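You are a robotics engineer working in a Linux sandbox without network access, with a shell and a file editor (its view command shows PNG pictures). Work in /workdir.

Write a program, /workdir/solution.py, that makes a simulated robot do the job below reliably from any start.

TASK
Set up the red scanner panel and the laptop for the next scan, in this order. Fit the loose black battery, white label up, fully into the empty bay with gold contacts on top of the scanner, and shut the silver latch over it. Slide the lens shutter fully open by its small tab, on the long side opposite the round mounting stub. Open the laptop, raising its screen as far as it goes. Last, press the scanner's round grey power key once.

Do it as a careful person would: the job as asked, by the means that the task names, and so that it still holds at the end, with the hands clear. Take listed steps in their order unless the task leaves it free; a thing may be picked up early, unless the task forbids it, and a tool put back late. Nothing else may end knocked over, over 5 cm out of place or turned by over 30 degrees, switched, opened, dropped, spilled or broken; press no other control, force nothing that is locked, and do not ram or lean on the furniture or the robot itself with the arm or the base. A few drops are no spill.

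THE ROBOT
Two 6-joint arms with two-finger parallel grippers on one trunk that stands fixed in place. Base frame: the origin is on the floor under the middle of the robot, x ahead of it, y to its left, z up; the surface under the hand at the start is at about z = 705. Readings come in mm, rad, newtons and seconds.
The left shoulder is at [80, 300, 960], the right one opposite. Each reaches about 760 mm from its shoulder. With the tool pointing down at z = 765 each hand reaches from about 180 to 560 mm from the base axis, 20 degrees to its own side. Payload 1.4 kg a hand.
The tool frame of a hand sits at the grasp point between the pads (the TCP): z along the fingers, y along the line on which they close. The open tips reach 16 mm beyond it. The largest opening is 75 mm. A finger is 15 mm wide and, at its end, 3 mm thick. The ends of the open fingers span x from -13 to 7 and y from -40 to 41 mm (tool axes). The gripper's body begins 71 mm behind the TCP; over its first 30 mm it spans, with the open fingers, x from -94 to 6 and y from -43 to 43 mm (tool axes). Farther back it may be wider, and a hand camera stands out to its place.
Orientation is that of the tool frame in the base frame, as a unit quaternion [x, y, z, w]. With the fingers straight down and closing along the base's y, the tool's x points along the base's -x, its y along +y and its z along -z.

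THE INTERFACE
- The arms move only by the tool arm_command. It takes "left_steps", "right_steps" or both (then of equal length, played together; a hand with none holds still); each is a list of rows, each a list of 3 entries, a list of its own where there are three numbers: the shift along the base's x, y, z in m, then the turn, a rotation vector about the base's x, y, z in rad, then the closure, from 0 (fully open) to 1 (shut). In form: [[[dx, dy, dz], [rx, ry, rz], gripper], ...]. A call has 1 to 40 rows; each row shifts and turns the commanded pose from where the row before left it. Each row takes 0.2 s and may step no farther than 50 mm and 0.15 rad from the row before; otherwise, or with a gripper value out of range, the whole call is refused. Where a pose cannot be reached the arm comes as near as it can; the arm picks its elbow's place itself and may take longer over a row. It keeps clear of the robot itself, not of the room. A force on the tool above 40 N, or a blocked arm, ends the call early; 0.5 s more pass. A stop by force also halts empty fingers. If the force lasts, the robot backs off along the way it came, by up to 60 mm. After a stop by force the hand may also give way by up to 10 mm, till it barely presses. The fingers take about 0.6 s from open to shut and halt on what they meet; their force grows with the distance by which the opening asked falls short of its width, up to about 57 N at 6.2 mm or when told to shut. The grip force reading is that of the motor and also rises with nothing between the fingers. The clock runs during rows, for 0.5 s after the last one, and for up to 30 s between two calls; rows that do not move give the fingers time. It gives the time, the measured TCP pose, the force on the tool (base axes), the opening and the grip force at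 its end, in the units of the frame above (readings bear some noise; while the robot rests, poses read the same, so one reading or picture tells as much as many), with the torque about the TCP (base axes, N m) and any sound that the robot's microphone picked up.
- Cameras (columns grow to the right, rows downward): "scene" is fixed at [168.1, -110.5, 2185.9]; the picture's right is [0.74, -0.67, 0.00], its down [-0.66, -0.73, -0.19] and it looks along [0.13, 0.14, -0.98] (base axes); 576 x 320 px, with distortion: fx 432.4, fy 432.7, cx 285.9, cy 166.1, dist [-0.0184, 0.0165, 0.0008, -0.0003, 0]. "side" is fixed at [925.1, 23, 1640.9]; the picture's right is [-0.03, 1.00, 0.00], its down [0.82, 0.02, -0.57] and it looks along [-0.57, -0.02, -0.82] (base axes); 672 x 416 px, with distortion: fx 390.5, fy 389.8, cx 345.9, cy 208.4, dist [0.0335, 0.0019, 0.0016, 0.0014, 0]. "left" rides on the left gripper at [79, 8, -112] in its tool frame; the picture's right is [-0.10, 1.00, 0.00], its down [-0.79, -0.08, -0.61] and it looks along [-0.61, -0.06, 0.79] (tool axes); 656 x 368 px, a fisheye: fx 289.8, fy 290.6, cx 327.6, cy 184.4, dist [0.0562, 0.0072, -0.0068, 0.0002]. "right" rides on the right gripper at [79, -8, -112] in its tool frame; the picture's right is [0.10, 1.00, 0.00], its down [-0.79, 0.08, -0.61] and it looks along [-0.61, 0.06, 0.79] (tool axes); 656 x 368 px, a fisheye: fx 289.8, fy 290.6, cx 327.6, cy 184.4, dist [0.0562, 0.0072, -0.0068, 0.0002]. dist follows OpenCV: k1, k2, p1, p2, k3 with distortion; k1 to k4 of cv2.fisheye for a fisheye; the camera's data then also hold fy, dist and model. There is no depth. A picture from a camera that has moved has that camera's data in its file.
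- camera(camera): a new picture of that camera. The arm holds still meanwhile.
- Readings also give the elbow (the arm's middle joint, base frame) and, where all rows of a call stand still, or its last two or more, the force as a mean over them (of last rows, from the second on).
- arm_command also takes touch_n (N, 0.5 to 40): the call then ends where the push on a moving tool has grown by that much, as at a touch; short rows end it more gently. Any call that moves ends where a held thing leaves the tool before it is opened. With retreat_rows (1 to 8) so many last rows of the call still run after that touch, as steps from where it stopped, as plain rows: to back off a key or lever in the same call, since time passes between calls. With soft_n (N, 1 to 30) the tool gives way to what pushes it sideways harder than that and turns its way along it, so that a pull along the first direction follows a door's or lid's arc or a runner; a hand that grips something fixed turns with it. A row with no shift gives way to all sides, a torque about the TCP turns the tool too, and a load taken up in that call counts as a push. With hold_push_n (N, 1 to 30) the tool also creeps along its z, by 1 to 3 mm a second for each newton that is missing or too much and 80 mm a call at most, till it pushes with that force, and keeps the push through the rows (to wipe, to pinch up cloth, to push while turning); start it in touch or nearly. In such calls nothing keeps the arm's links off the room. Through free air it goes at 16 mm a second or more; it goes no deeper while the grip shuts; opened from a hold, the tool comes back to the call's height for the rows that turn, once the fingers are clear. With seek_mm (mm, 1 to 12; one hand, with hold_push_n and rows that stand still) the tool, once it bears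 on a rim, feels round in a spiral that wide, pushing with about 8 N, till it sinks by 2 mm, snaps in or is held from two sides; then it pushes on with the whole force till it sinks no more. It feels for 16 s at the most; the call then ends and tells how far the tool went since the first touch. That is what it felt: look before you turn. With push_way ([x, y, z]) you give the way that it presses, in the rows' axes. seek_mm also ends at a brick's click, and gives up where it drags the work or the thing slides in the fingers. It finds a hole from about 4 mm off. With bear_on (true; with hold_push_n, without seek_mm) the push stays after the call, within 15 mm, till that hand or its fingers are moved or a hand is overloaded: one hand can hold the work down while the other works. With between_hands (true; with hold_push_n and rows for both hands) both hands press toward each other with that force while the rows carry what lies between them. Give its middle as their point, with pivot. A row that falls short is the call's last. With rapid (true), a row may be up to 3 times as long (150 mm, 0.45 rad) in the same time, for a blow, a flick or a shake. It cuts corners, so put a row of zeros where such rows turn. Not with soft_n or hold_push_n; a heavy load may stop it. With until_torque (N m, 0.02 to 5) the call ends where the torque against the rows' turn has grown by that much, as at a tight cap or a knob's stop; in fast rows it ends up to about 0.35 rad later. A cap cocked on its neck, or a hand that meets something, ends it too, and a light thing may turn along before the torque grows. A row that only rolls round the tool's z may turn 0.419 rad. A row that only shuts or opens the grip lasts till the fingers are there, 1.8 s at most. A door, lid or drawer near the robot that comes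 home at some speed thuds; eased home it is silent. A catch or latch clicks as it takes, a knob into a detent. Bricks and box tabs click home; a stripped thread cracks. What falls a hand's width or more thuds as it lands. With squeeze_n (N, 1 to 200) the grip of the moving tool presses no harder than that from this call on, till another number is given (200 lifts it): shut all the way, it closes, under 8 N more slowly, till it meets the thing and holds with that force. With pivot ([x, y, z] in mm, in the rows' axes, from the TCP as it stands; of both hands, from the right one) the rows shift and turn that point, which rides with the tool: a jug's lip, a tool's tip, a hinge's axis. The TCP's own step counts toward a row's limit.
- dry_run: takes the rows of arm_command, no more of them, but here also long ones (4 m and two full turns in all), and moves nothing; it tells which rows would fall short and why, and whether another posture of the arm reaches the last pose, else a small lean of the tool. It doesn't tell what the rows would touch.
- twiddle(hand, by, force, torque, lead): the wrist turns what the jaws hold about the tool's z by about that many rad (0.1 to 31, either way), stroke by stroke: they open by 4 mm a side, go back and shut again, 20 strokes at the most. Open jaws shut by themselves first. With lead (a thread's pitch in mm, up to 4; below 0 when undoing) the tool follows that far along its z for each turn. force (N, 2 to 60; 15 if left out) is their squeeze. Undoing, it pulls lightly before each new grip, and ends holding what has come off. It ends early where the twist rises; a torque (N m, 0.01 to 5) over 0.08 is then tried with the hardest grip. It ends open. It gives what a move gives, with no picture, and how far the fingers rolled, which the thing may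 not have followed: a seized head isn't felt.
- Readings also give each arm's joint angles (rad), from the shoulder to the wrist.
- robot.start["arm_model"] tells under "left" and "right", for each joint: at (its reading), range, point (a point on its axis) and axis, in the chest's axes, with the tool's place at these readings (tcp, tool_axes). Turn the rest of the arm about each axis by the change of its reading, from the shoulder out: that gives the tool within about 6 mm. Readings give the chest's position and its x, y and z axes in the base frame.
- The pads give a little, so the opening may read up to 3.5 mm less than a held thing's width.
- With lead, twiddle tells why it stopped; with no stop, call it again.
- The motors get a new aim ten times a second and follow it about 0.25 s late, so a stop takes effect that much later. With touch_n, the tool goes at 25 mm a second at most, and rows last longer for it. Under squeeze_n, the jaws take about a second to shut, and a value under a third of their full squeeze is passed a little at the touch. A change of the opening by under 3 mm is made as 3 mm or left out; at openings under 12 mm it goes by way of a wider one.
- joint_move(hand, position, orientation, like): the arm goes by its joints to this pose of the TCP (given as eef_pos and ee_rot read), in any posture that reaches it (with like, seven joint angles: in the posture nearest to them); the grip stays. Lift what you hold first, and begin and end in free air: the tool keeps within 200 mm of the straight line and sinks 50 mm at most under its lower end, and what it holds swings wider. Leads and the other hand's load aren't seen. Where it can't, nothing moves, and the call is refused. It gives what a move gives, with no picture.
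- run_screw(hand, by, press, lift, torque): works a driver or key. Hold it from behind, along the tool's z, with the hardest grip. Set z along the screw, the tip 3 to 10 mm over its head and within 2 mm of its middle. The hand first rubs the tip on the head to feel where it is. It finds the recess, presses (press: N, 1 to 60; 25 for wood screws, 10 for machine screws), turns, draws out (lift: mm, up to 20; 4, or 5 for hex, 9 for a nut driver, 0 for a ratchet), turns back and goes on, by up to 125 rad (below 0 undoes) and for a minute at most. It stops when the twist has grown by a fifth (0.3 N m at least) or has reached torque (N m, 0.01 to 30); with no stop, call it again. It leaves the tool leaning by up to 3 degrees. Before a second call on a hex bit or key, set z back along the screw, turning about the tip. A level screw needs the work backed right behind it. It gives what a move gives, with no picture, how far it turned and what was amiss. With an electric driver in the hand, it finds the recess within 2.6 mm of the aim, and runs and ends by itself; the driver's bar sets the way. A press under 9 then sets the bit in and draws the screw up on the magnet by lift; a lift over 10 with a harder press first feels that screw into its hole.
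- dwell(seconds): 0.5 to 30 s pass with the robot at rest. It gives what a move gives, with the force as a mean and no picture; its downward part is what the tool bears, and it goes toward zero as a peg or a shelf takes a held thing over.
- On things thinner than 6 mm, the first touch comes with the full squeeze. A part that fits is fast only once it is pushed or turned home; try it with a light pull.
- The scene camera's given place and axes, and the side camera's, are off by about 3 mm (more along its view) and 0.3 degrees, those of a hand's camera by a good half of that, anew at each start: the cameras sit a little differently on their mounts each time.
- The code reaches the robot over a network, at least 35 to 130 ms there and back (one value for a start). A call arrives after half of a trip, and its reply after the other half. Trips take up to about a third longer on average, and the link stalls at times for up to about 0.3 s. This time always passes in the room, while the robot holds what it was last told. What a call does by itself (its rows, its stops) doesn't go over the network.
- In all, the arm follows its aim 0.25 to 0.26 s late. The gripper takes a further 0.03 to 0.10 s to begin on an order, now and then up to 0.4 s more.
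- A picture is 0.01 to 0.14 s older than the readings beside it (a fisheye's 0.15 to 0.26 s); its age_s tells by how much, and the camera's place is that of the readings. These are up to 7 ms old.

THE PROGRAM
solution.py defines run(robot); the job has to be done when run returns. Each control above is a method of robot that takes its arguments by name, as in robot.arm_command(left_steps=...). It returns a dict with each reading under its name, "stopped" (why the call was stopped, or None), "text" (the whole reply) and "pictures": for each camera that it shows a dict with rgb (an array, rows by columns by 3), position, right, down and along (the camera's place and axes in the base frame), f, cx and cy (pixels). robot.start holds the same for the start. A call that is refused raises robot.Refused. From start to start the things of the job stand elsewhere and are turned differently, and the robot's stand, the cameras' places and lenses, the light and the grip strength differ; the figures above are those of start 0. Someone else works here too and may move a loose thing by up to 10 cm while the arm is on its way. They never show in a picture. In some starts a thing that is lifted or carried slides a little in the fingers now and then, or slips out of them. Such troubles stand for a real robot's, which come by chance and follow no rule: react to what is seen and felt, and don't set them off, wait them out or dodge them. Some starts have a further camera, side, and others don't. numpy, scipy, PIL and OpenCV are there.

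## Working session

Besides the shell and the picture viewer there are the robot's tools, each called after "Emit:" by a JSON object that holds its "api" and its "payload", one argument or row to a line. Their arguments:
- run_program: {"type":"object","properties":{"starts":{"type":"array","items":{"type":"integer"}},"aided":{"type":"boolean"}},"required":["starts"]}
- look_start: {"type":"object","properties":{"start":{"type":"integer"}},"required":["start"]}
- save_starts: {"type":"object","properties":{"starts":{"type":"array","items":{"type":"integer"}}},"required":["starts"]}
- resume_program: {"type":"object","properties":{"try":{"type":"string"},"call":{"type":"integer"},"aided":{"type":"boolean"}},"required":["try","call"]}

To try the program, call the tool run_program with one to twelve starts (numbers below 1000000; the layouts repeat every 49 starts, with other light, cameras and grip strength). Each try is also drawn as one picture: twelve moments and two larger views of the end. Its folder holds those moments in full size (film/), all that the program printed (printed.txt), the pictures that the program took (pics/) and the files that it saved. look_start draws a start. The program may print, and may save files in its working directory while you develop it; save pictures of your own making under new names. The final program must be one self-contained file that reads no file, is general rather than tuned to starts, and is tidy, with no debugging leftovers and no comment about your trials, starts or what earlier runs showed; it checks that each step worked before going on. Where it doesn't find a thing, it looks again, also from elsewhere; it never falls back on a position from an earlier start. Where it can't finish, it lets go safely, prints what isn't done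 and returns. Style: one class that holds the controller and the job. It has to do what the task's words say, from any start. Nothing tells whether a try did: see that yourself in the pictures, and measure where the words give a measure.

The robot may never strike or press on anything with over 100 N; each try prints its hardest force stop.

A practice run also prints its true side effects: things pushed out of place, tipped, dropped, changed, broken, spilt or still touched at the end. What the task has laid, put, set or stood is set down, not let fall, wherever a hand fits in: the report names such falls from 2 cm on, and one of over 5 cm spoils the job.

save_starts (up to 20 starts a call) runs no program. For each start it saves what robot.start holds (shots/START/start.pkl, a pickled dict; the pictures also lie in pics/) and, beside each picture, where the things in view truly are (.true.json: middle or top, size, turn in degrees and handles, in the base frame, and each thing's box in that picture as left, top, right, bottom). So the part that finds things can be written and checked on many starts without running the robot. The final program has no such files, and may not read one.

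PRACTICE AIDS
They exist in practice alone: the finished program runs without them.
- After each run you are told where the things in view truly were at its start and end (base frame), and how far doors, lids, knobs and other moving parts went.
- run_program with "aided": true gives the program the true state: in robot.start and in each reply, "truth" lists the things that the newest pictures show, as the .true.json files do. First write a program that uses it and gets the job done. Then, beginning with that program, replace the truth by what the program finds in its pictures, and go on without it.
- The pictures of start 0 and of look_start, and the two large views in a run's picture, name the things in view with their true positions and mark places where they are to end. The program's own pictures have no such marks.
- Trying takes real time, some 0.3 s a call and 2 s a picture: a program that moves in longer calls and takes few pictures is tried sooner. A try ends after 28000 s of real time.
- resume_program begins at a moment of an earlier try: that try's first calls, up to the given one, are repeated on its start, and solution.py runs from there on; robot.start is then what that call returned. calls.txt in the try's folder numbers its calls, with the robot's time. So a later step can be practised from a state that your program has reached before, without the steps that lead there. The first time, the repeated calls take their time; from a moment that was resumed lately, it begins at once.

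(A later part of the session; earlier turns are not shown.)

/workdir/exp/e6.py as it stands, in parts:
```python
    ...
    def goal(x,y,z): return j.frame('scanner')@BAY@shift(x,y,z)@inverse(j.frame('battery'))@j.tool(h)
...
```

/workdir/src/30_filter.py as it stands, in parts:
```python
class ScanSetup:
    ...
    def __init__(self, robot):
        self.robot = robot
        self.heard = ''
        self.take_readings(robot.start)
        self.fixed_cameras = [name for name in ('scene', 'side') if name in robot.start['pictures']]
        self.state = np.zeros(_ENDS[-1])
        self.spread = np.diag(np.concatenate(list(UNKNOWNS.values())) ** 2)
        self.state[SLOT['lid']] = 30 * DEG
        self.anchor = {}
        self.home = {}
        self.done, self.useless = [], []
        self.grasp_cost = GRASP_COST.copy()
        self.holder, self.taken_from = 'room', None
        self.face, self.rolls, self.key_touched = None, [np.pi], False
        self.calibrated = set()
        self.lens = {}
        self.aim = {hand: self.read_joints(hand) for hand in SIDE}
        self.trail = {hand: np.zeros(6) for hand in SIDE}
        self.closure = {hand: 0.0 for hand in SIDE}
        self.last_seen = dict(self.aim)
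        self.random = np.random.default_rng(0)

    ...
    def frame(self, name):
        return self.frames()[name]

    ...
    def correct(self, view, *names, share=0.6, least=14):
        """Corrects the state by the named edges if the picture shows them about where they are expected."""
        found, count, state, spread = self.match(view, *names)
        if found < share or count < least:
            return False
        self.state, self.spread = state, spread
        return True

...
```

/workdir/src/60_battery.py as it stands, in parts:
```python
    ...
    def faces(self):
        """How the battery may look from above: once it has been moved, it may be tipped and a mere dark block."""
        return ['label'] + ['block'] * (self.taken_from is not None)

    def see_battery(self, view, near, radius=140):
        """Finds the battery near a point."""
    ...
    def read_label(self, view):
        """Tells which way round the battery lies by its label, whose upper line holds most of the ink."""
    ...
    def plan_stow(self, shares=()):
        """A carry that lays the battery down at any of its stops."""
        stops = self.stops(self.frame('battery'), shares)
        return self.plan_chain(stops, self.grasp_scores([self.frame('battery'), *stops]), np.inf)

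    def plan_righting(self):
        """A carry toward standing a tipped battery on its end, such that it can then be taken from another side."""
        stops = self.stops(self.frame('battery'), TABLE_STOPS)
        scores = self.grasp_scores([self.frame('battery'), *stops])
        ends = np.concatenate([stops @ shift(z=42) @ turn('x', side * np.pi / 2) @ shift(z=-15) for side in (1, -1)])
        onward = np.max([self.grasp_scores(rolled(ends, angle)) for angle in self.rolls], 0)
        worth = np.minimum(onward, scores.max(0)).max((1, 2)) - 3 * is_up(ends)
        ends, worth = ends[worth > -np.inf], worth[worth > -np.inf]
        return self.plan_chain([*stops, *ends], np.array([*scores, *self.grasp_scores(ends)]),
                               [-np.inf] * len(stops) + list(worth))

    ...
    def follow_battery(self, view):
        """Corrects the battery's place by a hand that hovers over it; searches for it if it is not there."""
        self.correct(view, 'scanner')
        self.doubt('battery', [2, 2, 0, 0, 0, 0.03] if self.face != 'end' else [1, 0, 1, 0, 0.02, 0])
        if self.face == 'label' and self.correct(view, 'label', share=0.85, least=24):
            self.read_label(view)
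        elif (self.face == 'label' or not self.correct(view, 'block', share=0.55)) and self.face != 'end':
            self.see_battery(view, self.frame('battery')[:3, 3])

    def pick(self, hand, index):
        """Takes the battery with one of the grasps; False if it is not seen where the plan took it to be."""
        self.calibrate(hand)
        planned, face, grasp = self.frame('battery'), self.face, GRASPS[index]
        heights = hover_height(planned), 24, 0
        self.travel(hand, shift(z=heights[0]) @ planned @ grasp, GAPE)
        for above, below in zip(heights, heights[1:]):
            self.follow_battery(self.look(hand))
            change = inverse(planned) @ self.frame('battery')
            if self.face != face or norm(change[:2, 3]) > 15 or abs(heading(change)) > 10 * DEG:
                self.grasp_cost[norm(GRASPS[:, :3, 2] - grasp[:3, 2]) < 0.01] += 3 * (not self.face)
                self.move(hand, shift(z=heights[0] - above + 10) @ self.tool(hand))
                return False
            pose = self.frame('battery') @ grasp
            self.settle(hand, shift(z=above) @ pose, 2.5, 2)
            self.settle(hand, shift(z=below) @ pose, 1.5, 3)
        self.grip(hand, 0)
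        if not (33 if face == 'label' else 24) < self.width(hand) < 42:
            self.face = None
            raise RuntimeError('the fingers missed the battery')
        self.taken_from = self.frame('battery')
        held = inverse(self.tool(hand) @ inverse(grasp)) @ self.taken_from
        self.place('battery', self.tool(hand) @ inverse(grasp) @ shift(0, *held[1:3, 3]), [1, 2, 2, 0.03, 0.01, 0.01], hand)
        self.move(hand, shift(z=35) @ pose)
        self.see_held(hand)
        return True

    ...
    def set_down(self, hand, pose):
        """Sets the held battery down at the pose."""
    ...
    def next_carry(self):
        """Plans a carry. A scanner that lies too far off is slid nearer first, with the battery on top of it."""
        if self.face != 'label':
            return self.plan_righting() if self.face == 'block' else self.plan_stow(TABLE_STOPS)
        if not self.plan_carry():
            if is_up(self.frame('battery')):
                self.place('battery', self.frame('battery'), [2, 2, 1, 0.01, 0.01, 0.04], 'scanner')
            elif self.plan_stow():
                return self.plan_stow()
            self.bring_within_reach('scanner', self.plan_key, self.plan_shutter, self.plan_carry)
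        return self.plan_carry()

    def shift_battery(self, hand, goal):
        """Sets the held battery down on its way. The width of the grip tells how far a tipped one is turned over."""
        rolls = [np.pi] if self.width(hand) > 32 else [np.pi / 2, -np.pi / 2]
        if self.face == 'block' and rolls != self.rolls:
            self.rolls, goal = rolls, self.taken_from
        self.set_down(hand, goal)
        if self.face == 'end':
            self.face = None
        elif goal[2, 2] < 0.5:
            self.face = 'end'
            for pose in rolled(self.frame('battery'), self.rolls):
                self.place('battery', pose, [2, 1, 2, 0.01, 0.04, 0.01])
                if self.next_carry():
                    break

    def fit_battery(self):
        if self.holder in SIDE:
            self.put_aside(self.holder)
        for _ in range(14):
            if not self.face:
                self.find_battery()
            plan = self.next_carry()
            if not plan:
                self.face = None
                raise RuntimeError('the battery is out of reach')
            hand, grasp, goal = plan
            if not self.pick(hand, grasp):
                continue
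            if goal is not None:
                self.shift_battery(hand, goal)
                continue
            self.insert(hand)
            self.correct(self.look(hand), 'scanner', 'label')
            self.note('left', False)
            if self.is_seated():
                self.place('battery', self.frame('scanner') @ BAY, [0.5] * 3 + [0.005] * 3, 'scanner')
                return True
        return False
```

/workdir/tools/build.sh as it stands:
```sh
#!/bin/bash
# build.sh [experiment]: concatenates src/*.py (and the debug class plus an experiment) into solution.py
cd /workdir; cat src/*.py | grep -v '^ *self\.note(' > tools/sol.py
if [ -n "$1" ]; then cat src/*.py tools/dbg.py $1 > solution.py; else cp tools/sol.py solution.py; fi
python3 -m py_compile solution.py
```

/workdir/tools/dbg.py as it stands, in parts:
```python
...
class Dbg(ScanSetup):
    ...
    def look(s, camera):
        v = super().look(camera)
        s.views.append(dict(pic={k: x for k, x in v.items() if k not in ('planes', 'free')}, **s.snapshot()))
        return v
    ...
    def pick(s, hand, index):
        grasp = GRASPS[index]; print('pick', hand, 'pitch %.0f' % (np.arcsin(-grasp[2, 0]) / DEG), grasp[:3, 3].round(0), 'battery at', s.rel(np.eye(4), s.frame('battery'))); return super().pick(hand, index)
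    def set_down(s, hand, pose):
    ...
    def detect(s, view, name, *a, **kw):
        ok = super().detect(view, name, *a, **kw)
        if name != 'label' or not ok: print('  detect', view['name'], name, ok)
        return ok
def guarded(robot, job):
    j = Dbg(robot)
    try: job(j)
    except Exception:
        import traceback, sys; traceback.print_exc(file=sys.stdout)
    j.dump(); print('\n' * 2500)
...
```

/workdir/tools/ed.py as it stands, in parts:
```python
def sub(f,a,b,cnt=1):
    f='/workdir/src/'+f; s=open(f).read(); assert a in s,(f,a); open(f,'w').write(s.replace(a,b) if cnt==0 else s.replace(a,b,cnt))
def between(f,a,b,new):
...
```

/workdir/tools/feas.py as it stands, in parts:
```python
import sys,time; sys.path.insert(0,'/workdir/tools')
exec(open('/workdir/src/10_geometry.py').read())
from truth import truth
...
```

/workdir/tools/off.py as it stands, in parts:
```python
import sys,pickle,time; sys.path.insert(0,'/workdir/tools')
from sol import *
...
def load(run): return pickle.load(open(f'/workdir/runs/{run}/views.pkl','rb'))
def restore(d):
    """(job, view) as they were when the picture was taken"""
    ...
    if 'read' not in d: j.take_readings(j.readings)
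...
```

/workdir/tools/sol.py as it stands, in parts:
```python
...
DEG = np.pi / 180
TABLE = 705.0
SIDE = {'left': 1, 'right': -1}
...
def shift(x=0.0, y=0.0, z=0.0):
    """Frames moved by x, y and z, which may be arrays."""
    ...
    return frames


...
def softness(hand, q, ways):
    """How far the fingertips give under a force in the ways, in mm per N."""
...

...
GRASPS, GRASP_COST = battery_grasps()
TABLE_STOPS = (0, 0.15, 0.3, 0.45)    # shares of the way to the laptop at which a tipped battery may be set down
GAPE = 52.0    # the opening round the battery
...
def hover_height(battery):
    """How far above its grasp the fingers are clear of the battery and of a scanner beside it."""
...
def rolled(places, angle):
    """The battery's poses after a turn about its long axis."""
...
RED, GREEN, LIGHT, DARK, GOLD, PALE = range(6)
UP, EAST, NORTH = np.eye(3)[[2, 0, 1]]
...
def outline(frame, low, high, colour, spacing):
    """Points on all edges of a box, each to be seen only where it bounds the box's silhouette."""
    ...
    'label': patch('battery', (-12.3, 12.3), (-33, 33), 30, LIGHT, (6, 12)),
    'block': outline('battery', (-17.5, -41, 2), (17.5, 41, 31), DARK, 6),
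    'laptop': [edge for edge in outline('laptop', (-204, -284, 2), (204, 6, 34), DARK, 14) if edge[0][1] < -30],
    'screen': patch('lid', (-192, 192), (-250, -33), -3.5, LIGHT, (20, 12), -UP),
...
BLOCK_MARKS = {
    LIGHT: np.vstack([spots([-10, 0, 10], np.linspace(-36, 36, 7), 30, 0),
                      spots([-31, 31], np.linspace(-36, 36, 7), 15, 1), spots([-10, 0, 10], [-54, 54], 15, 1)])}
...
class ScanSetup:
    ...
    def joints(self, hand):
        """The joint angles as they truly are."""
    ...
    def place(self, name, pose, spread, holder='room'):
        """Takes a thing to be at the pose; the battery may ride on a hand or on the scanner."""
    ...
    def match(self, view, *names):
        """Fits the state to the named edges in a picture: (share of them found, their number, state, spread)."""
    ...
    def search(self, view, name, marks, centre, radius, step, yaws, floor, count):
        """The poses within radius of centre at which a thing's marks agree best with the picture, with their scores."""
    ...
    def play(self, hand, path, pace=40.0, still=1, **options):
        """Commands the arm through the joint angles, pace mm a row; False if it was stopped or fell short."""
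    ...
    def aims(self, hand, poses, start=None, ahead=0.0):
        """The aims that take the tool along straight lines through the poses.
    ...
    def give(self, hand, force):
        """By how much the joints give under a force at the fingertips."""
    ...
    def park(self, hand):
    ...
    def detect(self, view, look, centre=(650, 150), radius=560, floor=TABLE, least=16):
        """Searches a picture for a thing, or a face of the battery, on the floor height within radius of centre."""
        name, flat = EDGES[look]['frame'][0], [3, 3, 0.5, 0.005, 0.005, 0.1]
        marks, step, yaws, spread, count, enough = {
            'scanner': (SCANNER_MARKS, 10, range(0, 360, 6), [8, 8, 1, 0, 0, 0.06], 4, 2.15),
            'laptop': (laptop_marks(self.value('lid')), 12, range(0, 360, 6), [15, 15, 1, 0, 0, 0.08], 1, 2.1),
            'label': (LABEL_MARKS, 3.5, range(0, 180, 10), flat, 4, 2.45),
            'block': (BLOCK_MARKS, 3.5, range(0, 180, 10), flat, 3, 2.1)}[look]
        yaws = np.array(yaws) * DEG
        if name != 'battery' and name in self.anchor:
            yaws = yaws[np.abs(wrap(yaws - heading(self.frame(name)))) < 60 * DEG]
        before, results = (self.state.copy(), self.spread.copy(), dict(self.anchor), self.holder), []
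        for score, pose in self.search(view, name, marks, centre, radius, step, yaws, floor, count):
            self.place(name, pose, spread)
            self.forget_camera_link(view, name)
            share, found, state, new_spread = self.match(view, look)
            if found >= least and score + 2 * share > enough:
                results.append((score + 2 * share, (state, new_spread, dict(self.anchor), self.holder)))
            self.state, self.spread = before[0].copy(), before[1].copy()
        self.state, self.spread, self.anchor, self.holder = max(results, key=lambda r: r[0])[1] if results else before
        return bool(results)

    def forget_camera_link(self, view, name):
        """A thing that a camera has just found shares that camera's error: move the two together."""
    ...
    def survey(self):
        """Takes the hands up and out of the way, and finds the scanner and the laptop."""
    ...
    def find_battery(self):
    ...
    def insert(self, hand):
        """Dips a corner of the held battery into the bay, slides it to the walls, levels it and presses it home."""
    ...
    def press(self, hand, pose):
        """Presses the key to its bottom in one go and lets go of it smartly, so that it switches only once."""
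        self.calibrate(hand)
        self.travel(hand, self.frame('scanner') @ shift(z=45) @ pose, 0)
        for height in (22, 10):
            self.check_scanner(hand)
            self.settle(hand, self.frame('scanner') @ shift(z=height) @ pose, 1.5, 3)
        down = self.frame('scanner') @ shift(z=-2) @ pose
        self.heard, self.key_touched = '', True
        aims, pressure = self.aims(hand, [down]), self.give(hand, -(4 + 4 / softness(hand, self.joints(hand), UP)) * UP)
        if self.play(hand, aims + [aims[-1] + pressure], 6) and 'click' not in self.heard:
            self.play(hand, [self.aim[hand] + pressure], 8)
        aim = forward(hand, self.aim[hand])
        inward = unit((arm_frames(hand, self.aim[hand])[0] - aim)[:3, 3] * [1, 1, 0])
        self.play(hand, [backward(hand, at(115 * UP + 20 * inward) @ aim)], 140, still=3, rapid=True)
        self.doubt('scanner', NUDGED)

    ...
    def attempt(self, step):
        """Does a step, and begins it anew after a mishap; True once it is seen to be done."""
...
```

View /workdir/v/a.png

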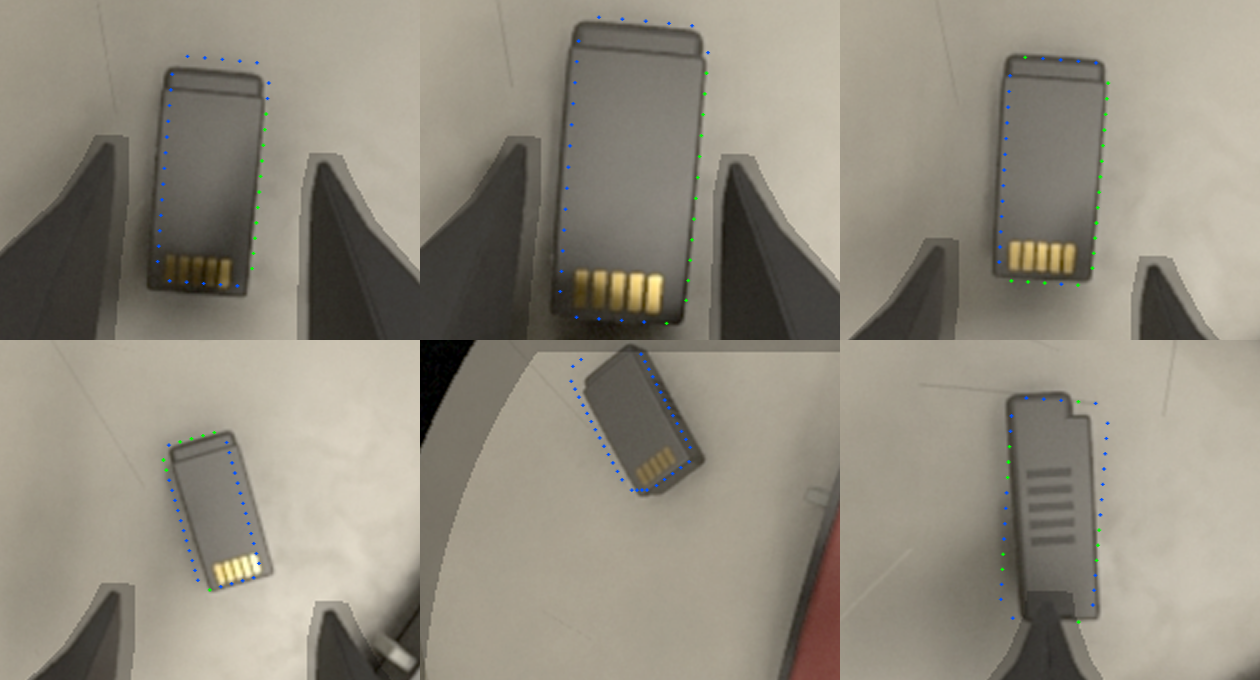

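```bash
cd /workdir; python3 - <<'EOF'
import sys; sys.path.insert(0,'/workdir/tools')
from ed import *
sub('70_controls.py',"""        aims, pressure = self.aims(hand, [down]), self.give(hand, -(4 + 4 / softness(hand, self.joints(hand), UP)) * UP)
        if self.play(hand, aims + [aims[-1] + pressure], 6) and 'click' not in self.heard:
            self.play(hand, [self.aim[hand] + pressure], 8)
""","""        aims, pressure = self.aims(hand, [down]), self.give(hand, -8 * UP)
        pace = np.clip(3.2 * softness(hand, self.joints(hand), UP), 6, 17)
        if self.play(hand, aims + [aims[-1] + pressure], pace) and 'click' not in self.heard:
            self.play(hand, [self.aim[hand] + pressure / 2], pace)
""")
sub('70_controls.py','''        """Presses the key to its bottom in one go and lets go of it smartly, so that it switches only once."""''',
'''        """Presses the key to its bottom in one go and lets go of it smartly, so that it switches only once.

        The softer the arm is, the faster its aim has to move for the force to rise briskly.
        """''')
sub('20_vision.py',"""    'block': outline('battery', (-17.5, -41, 2), (17.5, 41, 31), DARK, 6),
""","""    'back': outline('battery', (-18.5, -41, 2), (18.5, 41, 29.5), DARK, 6),
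    'flank': outline('battery', (-14.5, -41, 2), (14.5, 41, 37.5), DARK, 6),
""")
sub('50_find.py',"""            'block': (BLOCK_MARKS, 3.5, range(0, 180, 10), flat, 3, 2.1)}[look]""",
"""            **dict.fromkeys(ROLLS, (BLOCK_MARKS, 3.5, range(0, 180, 10), flat, 3, 2.1))}[look]""")
sub('10_geometry.py',"""TABLE_STOPS = (0,""","""ROLLS = {'back': [np.pi], 'flank': [np.pi / 2, -np.pi / 2]}    # what brings the label up, by the face that is up
TABLE_STOPS = (0,""")
EOF
tools/build.sh; tools/py <<'EOF'
from off import *
import sol
for run,ks in (('041_start232',(0,1,2,5,6,7,10,11,15,16,17,23,28)),):
  V=load(run)
  for k in ks:
    o=''
    for face in ROLLS:
        j,v=restore(V[k]); near=np.array([357,-70]) if k<20 else np.array([394,11])
        best=[]
        for score,pose in j.search(v,'battery',BLOCK_MARKS,near,140,3.5,np.arange(0,180,10)*DEG,TABLE,2):
            b=(j.state.copy(),j.spread.copy())
            j.place('battery',pose,[3,3,.5,.005,.005,.1]); j.forget_camera_link(v,'battery')
            sh,n,st,_=j.match(v,face); best.append('%.2f+%.2f(%d)'%(score,sh,n)); j.state,j.spread=b
        o+=' %s %s'%(face,' '.join(best))
    print(k,o)
EOF
```

```text
0  back 0.97+0.97(31) 0.97+0.97(31) flank 0.97+0.68(21) 0.97+0.47(14)
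1  back 0.83+0.72(33) 0.81+0.76(35) flank 0.83+0.45(18) 0.81+0.43(19)
2  back 0.79+0.23(9) 0.78+0.07(3) flank 0.79+0.16(6) 0.78+0.21(7)
5  back 0.82+1.00(38) 0.79+0.13(5) flank 0.82+0.47(16) 0.79+0.10(3)
6  back 0.78+0.34(11) 0.65+0.16(5) flank 0.78+0.07(2) 0.65+0.11(3)
7  back 0.75+1.00(38) 0.74+0.10(3) flank 0.75+0.26(9) 0.74+0.17(5)
10  back 0.83+0.87(33) 0.72+0.30(7) flank 0.83+0.62(21) 0.72+0.42(8)
11  back 0.97+0.88(35) 0.72+0.62(20) flank 0.97+0.57(21) 0.72+0.40(12)
15  back 0.94+0.98(45) 0.81+0.26(7) flank 0.94+0.68(26) 0.81+0.32(8)
16  back 0.78+0.68(26) 0.69+0.41(13) flank 0.78+0.38(13) 0.69+0.50(12)
17  back 0.84+0.45(17) 0.68+0.57(17) flank 0.84+0.24(8) 0.68+0.64(16)
23  back 0.95+0.48(16) 0.78+0.27(10) flank 0.95+0.97(30) 0.78+0.84(26)
28  back 0.87+0.38(13) 0.71+0.62(18) flank 0.87+0.94(29) 0.71+0.80(20)
```

```bash
cd /workdir; python3 - <<'EOF'
import sys; sys.path.insert(0,'/workdir/tools')
from ed import *
sub('50_find.py',"flat, 3, 2.1))}[look]","flat, 3, 2.4))}[look]")
sub('30_filter.py',"self.face, self.rolls, self.key_touched = None, [np.pi], False","self.face, self.key_touched = None, False")
sub('60_battery.py',"""        \"\"\"How the battery may look from above: once it has been moved, it may be tipped and a mere dark block.\"\"\"
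        return ['label'] + ['block'] * (self.taken_from is not None)""","""        \"\"\"Which face of the battery may be up: once it has been moved, it may be tipped.\"\"\"
        return ['label'] if self.taken_from is None else ['label', *ROLLS]""")
sub('60_battery.py',"for angle in self.rolls], 0)","for angle in ROLLS[self.face]], 0)")
between('60_battery.py',"        if self.face == 'label' and self.correct(view, 'label', share=0.85, least=24):","    def pick(","""        if self.face == 'end':
            self.correct(view, 'back')
        elif not self.correct(view, self.face, share=0.85 if self.face == 'label' else 0.6, least=20):
            self.see_battery(view, self.frame('battery')[:3, 3])
        elif self.face == 'label':
            self.read_label(view)

""")
sub('60_battery.py',"        heights = hover_height(planned), 24, 0\n","        heights = (hover_height(planned), 24, 0) if face == 'label' else (hover_height(planned), 0)\n")
sub('60_battery.py',"return self.plan_righting() if self.face == 'block' else self.plan_stow(TABLE_STOPS)","return self.plan_righting() if self.face in ROLLS else self.plan_stow(TABLE_STOPS)")
between('60_battery.py',"    def shift_battery(","    def fit_battery(",'''    def shift_battery(self, hand, goal):
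        """Sets the held battery down on its way; if it then stands on its end, chooses the side to take it from."""
        self.set_down(hand, goal)
        if self.face == 'end':
            self.face = None
        elif goal[2, 2] < 0.5:
            poses = rolled(self.frame('battery') @ shift(z=4 * (self.face == 'flank')), ROLLS[self.face])
            self.face = 'end'
            for pose in poses:
                self.place('battery', pose, [2, 1, 2, 0.01, 0.04, 0.01])
                if self.next_carry():
                    break

''')
EOF
grep -n "block\|rolls" src/*.py | grep -v "blocked\|blocks\|for block\|, block)"; tools/build.sh; sed -n '/def follow_battery/,/def pick/p' src/60_battery.py; tools/py <<'EOF'
from off import *
V=load('041_start232')
j,v=restore(V[23]); print(j.see_battery(v,np.array([394,11,720])), j.frame('battery')[:3,3].round())
t=time.time(); p=j.next_carry(); print(p and (p[0],p[1],p[2].round(1)),time.time()-t)
EOF
```

```text
    def follow_battery(self, view):
        """Corrects the battery's place by a hand that hovers over it; searches for it if it is not there."""
        self.correct(view, 'scanner')
        self.doubt('battery', [2, 2, 0, 0, 0, 0.03] if self.face != 'end' else [1, 0, 1, 0, 0.02, 0])
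        if self.face == 'end':
            self.correct(view, 'back')
        elif not self.correct(view, self.face, share=0.85 if self.face == 'label' else 0.6, least=20):
            self.see_battery(view, self.frame('battery')[:3, 3])
        elif self.face == 'label':
            self.read_label(view)

    def pick(self, hand, index):
flank [395.  12. 705.]
('right', np.int64(41), array([[-9.000e-01, -0.000e+00, -3.000e-01,  5.313e+02],
       [ 3.000e-01,  0.000e+00, -9.000e-01, -2.257e+02],
       [ 0.000e+00, -1.000e+00,  0.000e+00,  8.171e+02],
       [ 0.000e+00,  0.000e+00,  0.000e+00,  1.000e+00]])) 3.5019643306732178
```

```bash
cd /workdir; cat > exp/e19.py <<'EOF'
def run(robot): guarded(robot, job)
def job(j):
    j.survey(); j.find_battery(); j.face = 'back'
    print('RESULT', j.attempt(j.fit_battery))
    for h in SIDE: j.park(h)
    j.look('scene')
EOF
python3 - <<'EOF'
s=open('/workdir/tools/dbg.py').read()
s=s.replace("print('pick', hand,","print('pick', s.face, hand,").replace("if name != 'label' or not ok: print('  detect', view['name'], name, ok)","if (name in ('scanner', 'laptop') and not ok) or (name in ROLLS and ok) or (name == 'flank'): print('  detect', view['name'], name, ok)")
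open('/workdir/tools/dbg.py','w').write(s)
EOF
tools/build.sh exp/e19.py
```

```text
(no output)
```

Emit:
{"api": "run_program", "payload": {
  "starts": [0,14,17,20],
  "aided": true
}}

```text
start 0: the program ran to its end; ended at 234 s after 66 calls; force stops 0; side effects: battery tipped; picture: runs/048_start0/film.png
truly, at the start (base frame, mm): red scanner panel middle [337.0, -48.0, 755.0], turned -78.0 degrees; battery latch middle [386.0, -25.0, 811.0], turned to 90.0 degrees (shut 0.0, open 90.0); lens shutter middle [350.0, -174.0, 742.0], slid to 0.0 (shut 0.0, open 34.0); laptop lid middle [737.0, 140.0, 815.0], turned to 30.0 degrees (shut 0.0, open 110.0); scanner power key middle [209.0, -35.0, 775.0], slid to -0.0 (shut 0.0, open 2.0); battery pack middle [300.0, 200.0, 720.0], turned -90.0 degrees; scanner scan key middle [248.0, -27.0, 775.0], slid to -0.0 (shut 0.0, open 2.0); laptop space key middle [698.0, 196.0, 738.0], slid to -0.0 (shut 0.0, open 2.0); laptop middle [714.0, 168.0, 725.0], turned -87.0 degrees; laptop escape key middle [788.0, 316.0, 738.0], slid to -0.0 (shut 0.0, open 2.0); laptop cord middle [616.0, 431.0, 540.0]; laptop enter key middle [742.0, 60.0, 738.0], slid to -0.0 (shut 0.0, open 2.0)
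truly, at the end (base frame, mm): red scanner panel middle [337.0, -48.0, 755.0], turned -78.0 degrees; battery latch middle [386.0, -25.0, 811.0], turned to 90.0 degrees (shut 0.0, open 90.0); lens shutter middle [350.0, -174.0, 742.0], slid to 0.0 (shut 0.0, open 34.0); laptop lid middle [737.0, 140.0, 815.0], turned to 30.0 degrees (shut 0.0, open 110.0); scanner power key middle [209.0, -35.0, 775.0], slid to -0.0 (shut 0.0, open 2.0)
truly, parts that move: battery latch turns from 0 (shut) to 90 (open) degrees: 90 at the start, 90 to 90 on the way, 90 at the end; lens shutter slides from 0 (shut) to 34 (open) mm: 0 at the start, 0 to 0 on the way, 0 at the end; laptop lid turns from 0 (shut) to 110 (open) degrees: 30 at the start, 30 to 30 on the way, 30 at the end; scanner power key slides from 0 (shut) to 2 (open) mm: -0 at the start, -0 to -0 on the way, -0 at the end; scanner scan key slides from 0 (shut) to 2 (open) mm: -0 at the start, -0 to -0 on the way, -0 at the end; laptop space key slides from 0 (shut) to 2 (open) mm: -0 at the start, -0 to -0 on the way, -0 at the end; laptop escape key slides from 0 (shut) to 2 (open) mm: -0 at the start, -0 to -0 on the way, -0 at the end; laptop enter key slides from 0 (shut) to 2 (open) mm: -0 at the start, -0 to -0 on the way, -0 at the end

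start 14: the program ran to its end; ended at 275 s after 165 calls; force stops 0; side effects: none; picture: runs/048_start14/film.png
truly, at the start (base frame, mm): red scanner panel middle [427.0, 122.0, 755.0], turned -136.0 degrees; battery latch middle [472.0, 93.0, 811.0], turned to 90.0 degrees (shut 0.0, open 90.0); lens shutter middle [328.0, 44.0, 742.0], slid to 0.0 (shut 0.0, open 34.0); laptop lid middle [563.0, 549.0, 815.0], turned to 30.0 degrees (shut 0.0, open 110.0); scanner power key middle [371.0, 237.0, 775.0], slid to -0.0 (shut 0.0, open 2.0); scanner scan key middle [398.0, 209.0, 775.0], slid to -0.0 (shut 0.0, open 2.0); battery pack middle [212.0, 283.0, 720.0], turned -45.0 degrees; laptop space key middle [497.0, 561.0, 738.0], slid to -0.0 (shut 0.0, open 2.0); laptop middle [527.0, 553.0, 725.0], turned -42.0 degrees; laptop enter key middle [624.0, 496.0, 738.0], slid to -0.0 (shut 0.0, open 2.0); laptop escape key middle [475.0, 710.0, 738.0], slid to -0.0 (shut 0.0, open 2.0)
truly, at the end (base frame, mm): red scanner panel middle [427.0, 125.0, 755.0], turned -135.0 degrees; battery latch middle [473.0, 96.0, 811.0], turned to 90.0 degrees (shut 0.0, open 90.0); lens shutter middle [329.0, 45.0, 742.0], slid to 0.0 (shut 0.0, open 34.0); laptop lid middle [563.0, 549.0, 815.0], turned to 30.0 degrees (shut 0.0, open 110.0); scanner power key middle [369.0, 239.0, 775.0], slid to -0.0 (shut 0.0, open 2.0); scanner scan key middle [397.0, 211.0, 775.0], slid to -0.0 (shut 0.0, open 2.0)
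truly, parts that move: battery latch turns from 0 (shut) to 90 (open) degrees: 90 at the start, 90 to 90 on the way, 90 at the end; lens shutter slides from 0 (shut) to 34 (open) mm: 0 at the start, 0 to 0 on the way, 0 at the end; laptop lid turns from 0 (shut) to 110 (open) degrees: 30 at the start, 30 to 30 on the way, 30 at the end; scanner power key slides from 0 (shut) to 2 (open) mm: -0 at the start, -0 to -0 on the way, -0 at the end; scanner scan key slides from 0 (shut) to 2 (open) mm: -0 at the start, -0 to -0 on the way, -0 at the end; laptop space key slides from 0 (shut) to 2 (open) mm: -0 at the start, -0 to -0 on the way, -0 at the end; laptop enter key slides from 0 (shut) to 2 (open) mm: -0 at the start, -0 to -0 on the way, -0 at the end; laptop escape key slides from 0 (shut) to 2 (open) mm: -0 at the start, -0 to -0 on the way, -0 at the end

start 17: the program ran to its end; ended at 147 s after 84 calls; force stops 0; side effects: battery tipped; picture: runs/048_start17/film.png
truly, at the start (base frame, mm): red scanner panel middle [613.0, -125.0, 755.0], turned 178.0 degrees; battery latch middle [624.0, -178.0, 811.0], turned to 90.0 degrees (shut 0.0, open 90.0); lens shutter middle [488.0, -108.0, 742.0], slid to 0.0 (shut 0.0, open 34.0); laptop lid middle [410.0, 287.0, 815.0], turned to 30.0 degrees (shut 0.0, open 110.0); scanner power key middle [657.0, -4.0, 775.0], slid to -0.0 (shut 0.0, open 2.0); laptop space key middle [354.0, 248.0, 738.0], slid to -0.0 (shut 0.0, open 2.0); laptop middle [382.0, 264.0, 725.0], turned 3.0 degrees; laptop enter key middle [490.0, 292.0, 738.0], slid to -0.0 (shut 0.0, open 2.0); battery pack middle [350.0, -150.0, 720.0], turned 0.0 degrees; laptop power key middle [584.0, 384.0, 738.0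], slid to -0.0 (shut 0.0, open 2.0); keyboard enter key middle [481.0, 575.0, 807.0], slid to -0.0 (shut 0.0, open 2.0); keyboard middle [407.0, 588.0, 798.0], turned 0.0 degrees; computer mouse middle [651.0, 563.0, 802.0], turned 8.0 degrees; scanner scan key middle [656.0, -44.0, 775.0], slid to -0.0 (shut 0.0, open 2.0); monitor middle [461.0, 769.0, 1022.0], turned -10.0 degrees
truly, at the end (base frame, mm): red scanner panel middle [613.0, -125.0, 755.0], turned 178.0 degrees; battery latch middle [624.0, -178.0, 811.0], turned to 90.0 degrees (shut 0.0, open 90.0); lens shutter middle [488.0, -108.0, 742.0], slid to 0.0 (shut 0.0, open 34.0); laptop lid middle [410.0, 287.0, 815.0], turned to 30.0 degrees (shut 0.0, open 110.0); scanner power key middle [657.0, -4.0, 775.0], slid to -0.0 (shut 0.0, open 2.0); keyboard middle [407.0, 588.0, 798.0], turned 0.0 degrees; monitor middle [461.0, 769.0, 1022.0], turned -10.0 degrees; laptop escape key middle [234.0, 338.0, 738.0], slid to -0.0 (shut 0.0, open 2.0); keyboard enter key middle [481.0, 575.0, 807.0], slid to -0.0 (shut 0.0, open 2.0); laptop space key middle [354.0, 248.0, 738.0], slid to -0.0 (shut 0.0, open 2.0); laptop middle [382.0, 264.0, 725.0], turned 3.0 degrees
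truly, parts that move: battery latch turns from 0 (shut) to 90 (open) degrees: 90 at the start, 90 to 90 on the way, 90 at the end; lens shutter slides from 0 (shut) to 34 (open) mm: 0 at the start, 0 to 0 on the way, 0 at the end; laptop lid turns from 0 (shut) to 110 (open) degrees: 30 at the start, 30 to 30 on the way, 30 at the end; scanner power key slides from 0 (shut) to 2 (open) mm: -0 at the start, -0 to -0 on the way, -0 at the end; laptop space key slides from 0 (shut) to 2 (open) mm: -0 at the start, -0 to -0 on the way, -0 at the end; laptop enter key slides from 0 (shut) to 2 (open) mm: -0 at the start, -0 to -0 on the way, -0 at the end; laptop power key slides from 0 (shut) to 2 (open) mm: -0 at the start, -0 to -0 on the way, -0 at the end; keyboard enter key slides from 0 (shut) to 2 (open) mm: -0 at the start, -0 to -0 on the way, -0 at the end

start 20: the program ran to its end; ended at 329 s after 153 calls; force stops 0; side effects: battery tipped; picture: runs/048_start20/film.png
truly, at the start (base frame, mm): red scanner panel middle [371.0, -200.0, 755.0], turned 157.0 degrees; battery latch middle [361.0, -253.0, 811.0], turned to 90.0 degrees (shut 0.0, open 90.0); lens shutter middle [261.0, -138.0, 742.0], slid to 0.0 (shut 0.0, open 34.0); laptop lid middle [737.0, 140.0, 815.0], turned to 30.0 degrees (shut 0.0, open 110.0); scanner power key middle [456.0, -103.0, 775.0], slid to -0.0 (shut 0.0, open 2.0); scanner scan key middle [440.0, -140.0, 775.0], slid to -0.0 (shut 0.0, open 2.0); battery pack middle [300.0, 200.0, 720.0], turned -90.0 degrees; laptop space key middle [698.0, 196.0, 738.0], slid to -0.0 (shut 0.0, open 2.0); laptop middle [714.0, 168.0, 725.0], turned -87.0 degrees; laptop escape key middle [788.0,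 316.0, 738.0], slid to -0.0 (shut 0.0, open 2.0); laptop cord middle [616.0, 431.0, 540.0]; laptop plug middle [660.0, 402.0, 550.0], turned 180.0 degrees; laptop enter key middle [742.0, 60.0, 738.0], slid to -0.0 (shut 0.0, open 2.0)
truly, at the end (base frame, mm): red scanner panel middle [371.0, -200.0, 755.0], turned 157.0 degrees; battery latch middle [361.0, -253.0, 811.0], turned to 90.0 degrees (shut 0.0, open 90.0); lens shutter middle [261.0, -138.0, 742.0], slid to 0.0 (shut 0.0, open 34.0); laptop lid middle [737.0, 140.0, 815.0], turned to 30.0 degrees (shut 0.0, open 110.0); scanner power key middle [456.0, -103.0, 775.0], slid to -0.0 (shut 0.0, open 2.0); battery pack middle [271.0, -258.0, 789.0], turned -24.0 degrees
truly, parts that move: battery latch turns from 0 (shut) to 90 (open) degrees: 90 at the start, 90 to 90 on the way, 90 at the end; lens shutter slides from 0 (shut) to 34 (open) mm: 0 at the start, 0 to 0 on the way, 0 at the end; laptop lid turns from 0 (shut) to 110 (open) degrees: 30 at the start, 30 to 30 on the way, 30 at the end; scanner power key slides from 0 (shut) to 2 (open) mm: -0 at the start, -0 to -0 on the way, -0 at the end; scanner scan key slides from 0 (shut) to 2 (open) mm: -0 at the start, -0 to -0 on the way, -0 at the end; laptop space key slides from 0 (shut) to 2 (open) mm: -0 at the start, -0 to -0 on the way, -0 at the end; laptop escape key slides from 0 (shut) to 2 (open) mm: -0 at the start, -0 to -0 on the way, -0 at the end; laptop enter key slides from 0 (shut) to 2 (open) mm: -0 at the start, -0 to -0 on the way, -0 at the end
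```

```bash
cd /workdir; for r in $(ls runs | tail -4); do tools/pr $r 130 | grep -v "^push\|True$\|('scanner',)\|in bay" | sed 's/  */ /g; s/\.\([] ]\)/\1/g' | tr '\n' ';' | cut -c1-2200; echo; done
```

```text
/workdir/runs/048_start0;pick back left pitch -20 [ 0 0 29] battery at [300 200.3 705 0 0 -88.1];set down at [ 36.3 -100 113.1 69.3 -69.3 -69.3];pick end right pitch -20 [ 0 0 29] battery at [244.5 -80.4 818 87.1 8.5 10.1];set down at [ 25.6 -101.9 70.7 0 0 -0.1];Mishap: the scanner is out of reach; see 19 side ('laptop',) 0.00 0 False;Mishap: the scanner is out of reach; see 23 side ('laptop',) 0.00 0 False;Mishap: the scanner is out of reach; see 27 side ('laptop',) 0.00 0 False;RESULT False;

/workdir/runs/048_start14;pick back left pitch -30 [ 0 0 28] battery at [209.8 281.5 705.1 -0 -0 -44.6];set down at [ 83 -95.7 113.4 84.9 -35.2 -35.2];pick end right pitch -10 [ 0 0 29] battery at [302.3 157.8 815.9 87.5 0.4 -0.8];set down at [ 70.3 -30.8 70.9 -0 0 0 ]; detect right flank False; detect right flank False; detect scene flank False; detect side flank False; detect left flank False; detect left flank False;pick back right pitch -10 [ 0 0 29] battery at [353.4 99.6 776 0 0 43.7];set down at [ 59.5 -40.7 112.8 -84.9 35.2 -35.2];pick end left pitch -30 [ 0 0 28] battery at [357.1 80.6 816.5 -88.8 -1 -1.1];set down at [ 24.9 -100.1 70.9 -0 0 90 ];pick label left pitch -10 [ 0 0 29] battery at [344.5 174 776 -0 -0 134.8];set down at [ 25.1 -100 71 -0 0 0 ];pick label left pitch 20 [ 0 0 29] battery at [ 342 174.7 775.6 0.3 -0.3 -135.3]; HEARD 239.3 snap;pick label left pitch 20 [ 0 0 29] battery at [ 534.9 75.5 775.1 0.3 -1.4 -136.3]; HEARD 257.0 pop; HEARD 266.3 snap;

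/workdir/runs/048_start17;pick back right pitch -30 [ 0 -10 28] battery at [ 349.8 -145.9 705 -0 -0 0.5];set down at [ 45 -47.6 113.4 -90 0.1 -0.1];pick end left pitch -20 [ 0 -10 29] battery at [566.2 -94.9 817.5 -88.6 0.8 -1.8];set down at [ 69.6 -103.3 70.4 0 0 0.1]; detect left flank False; detect left flank False; detect scene flank False; detect side flank False;Mishap: the battery is out of reach;Mishap: the battery is out of reach; detect right flank False; detect right flank False; detect scene flank False; detect side flank False;Mishap: the battery is out of reach;RESULT False;

/workdir/runs/048_start20;pick back left pitch -20 [ 0 0 29] battery at [295.5 197.7 705 0 0 -91.6];set down at [ 9.4 -89.1 113.5 84.9 35.1 35.1];pick end right pitch -30 [ 0 0 28] battery at [384.5 -86.6 814.1 87.7 16.4 17.7];set down at [ 69.2 103.8 71.5 -0 -0 0.1];pick flank right pitch -20 [ 0 0 29] battery at [ 353.7 -304.8 775.9 -0 0 156.5]; see 16 right ('flank',) 0.53 18 False; detect right flank False; detect right flank False; detect right flank False; detect right flank False; detect left flank False; detect left flank False; detect scene flank False; detect side flank False; detect right flank False; detect right flank False; detect right flank False; detect right flank False; detect left flank False; detect left flank False; detect right flank False; detect right flank False; detect right flank False; detect right flank False; detect left flank False; detect left flank False; detect right flank False; detect right flank False;Mishap: the battery is not to be seen; detect left flank False; detect left flank False; detect left flank False; detect left flank False; detect scene flank False; detect side flank False; detect right flank False; detect right flank False; detect right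 flank False; detect right flank False; detect left flank False; detect left flank False; detect right flank False; detect right flank False; detect right flank False; detect right flank False; detect left flank False; detect left flank False; detect right flank False; detect right flank False;Mishap: the battery is not to be seen; detect left flank False; detect left flank False; detect left flank False; detect left flank False; detect scene flank False; detect side flank False; detect right flank False; detect right flank False; detect right flank False; detect right flank False; detect left flank False; detect left flank False; detect right flank False; detect right flank False; detect right flank False; detect right flank False; detect left flank False; detect left flank False; detect right flank False; detect right flank False;Mishap: the battery is not to be seen;RESULT False;
```

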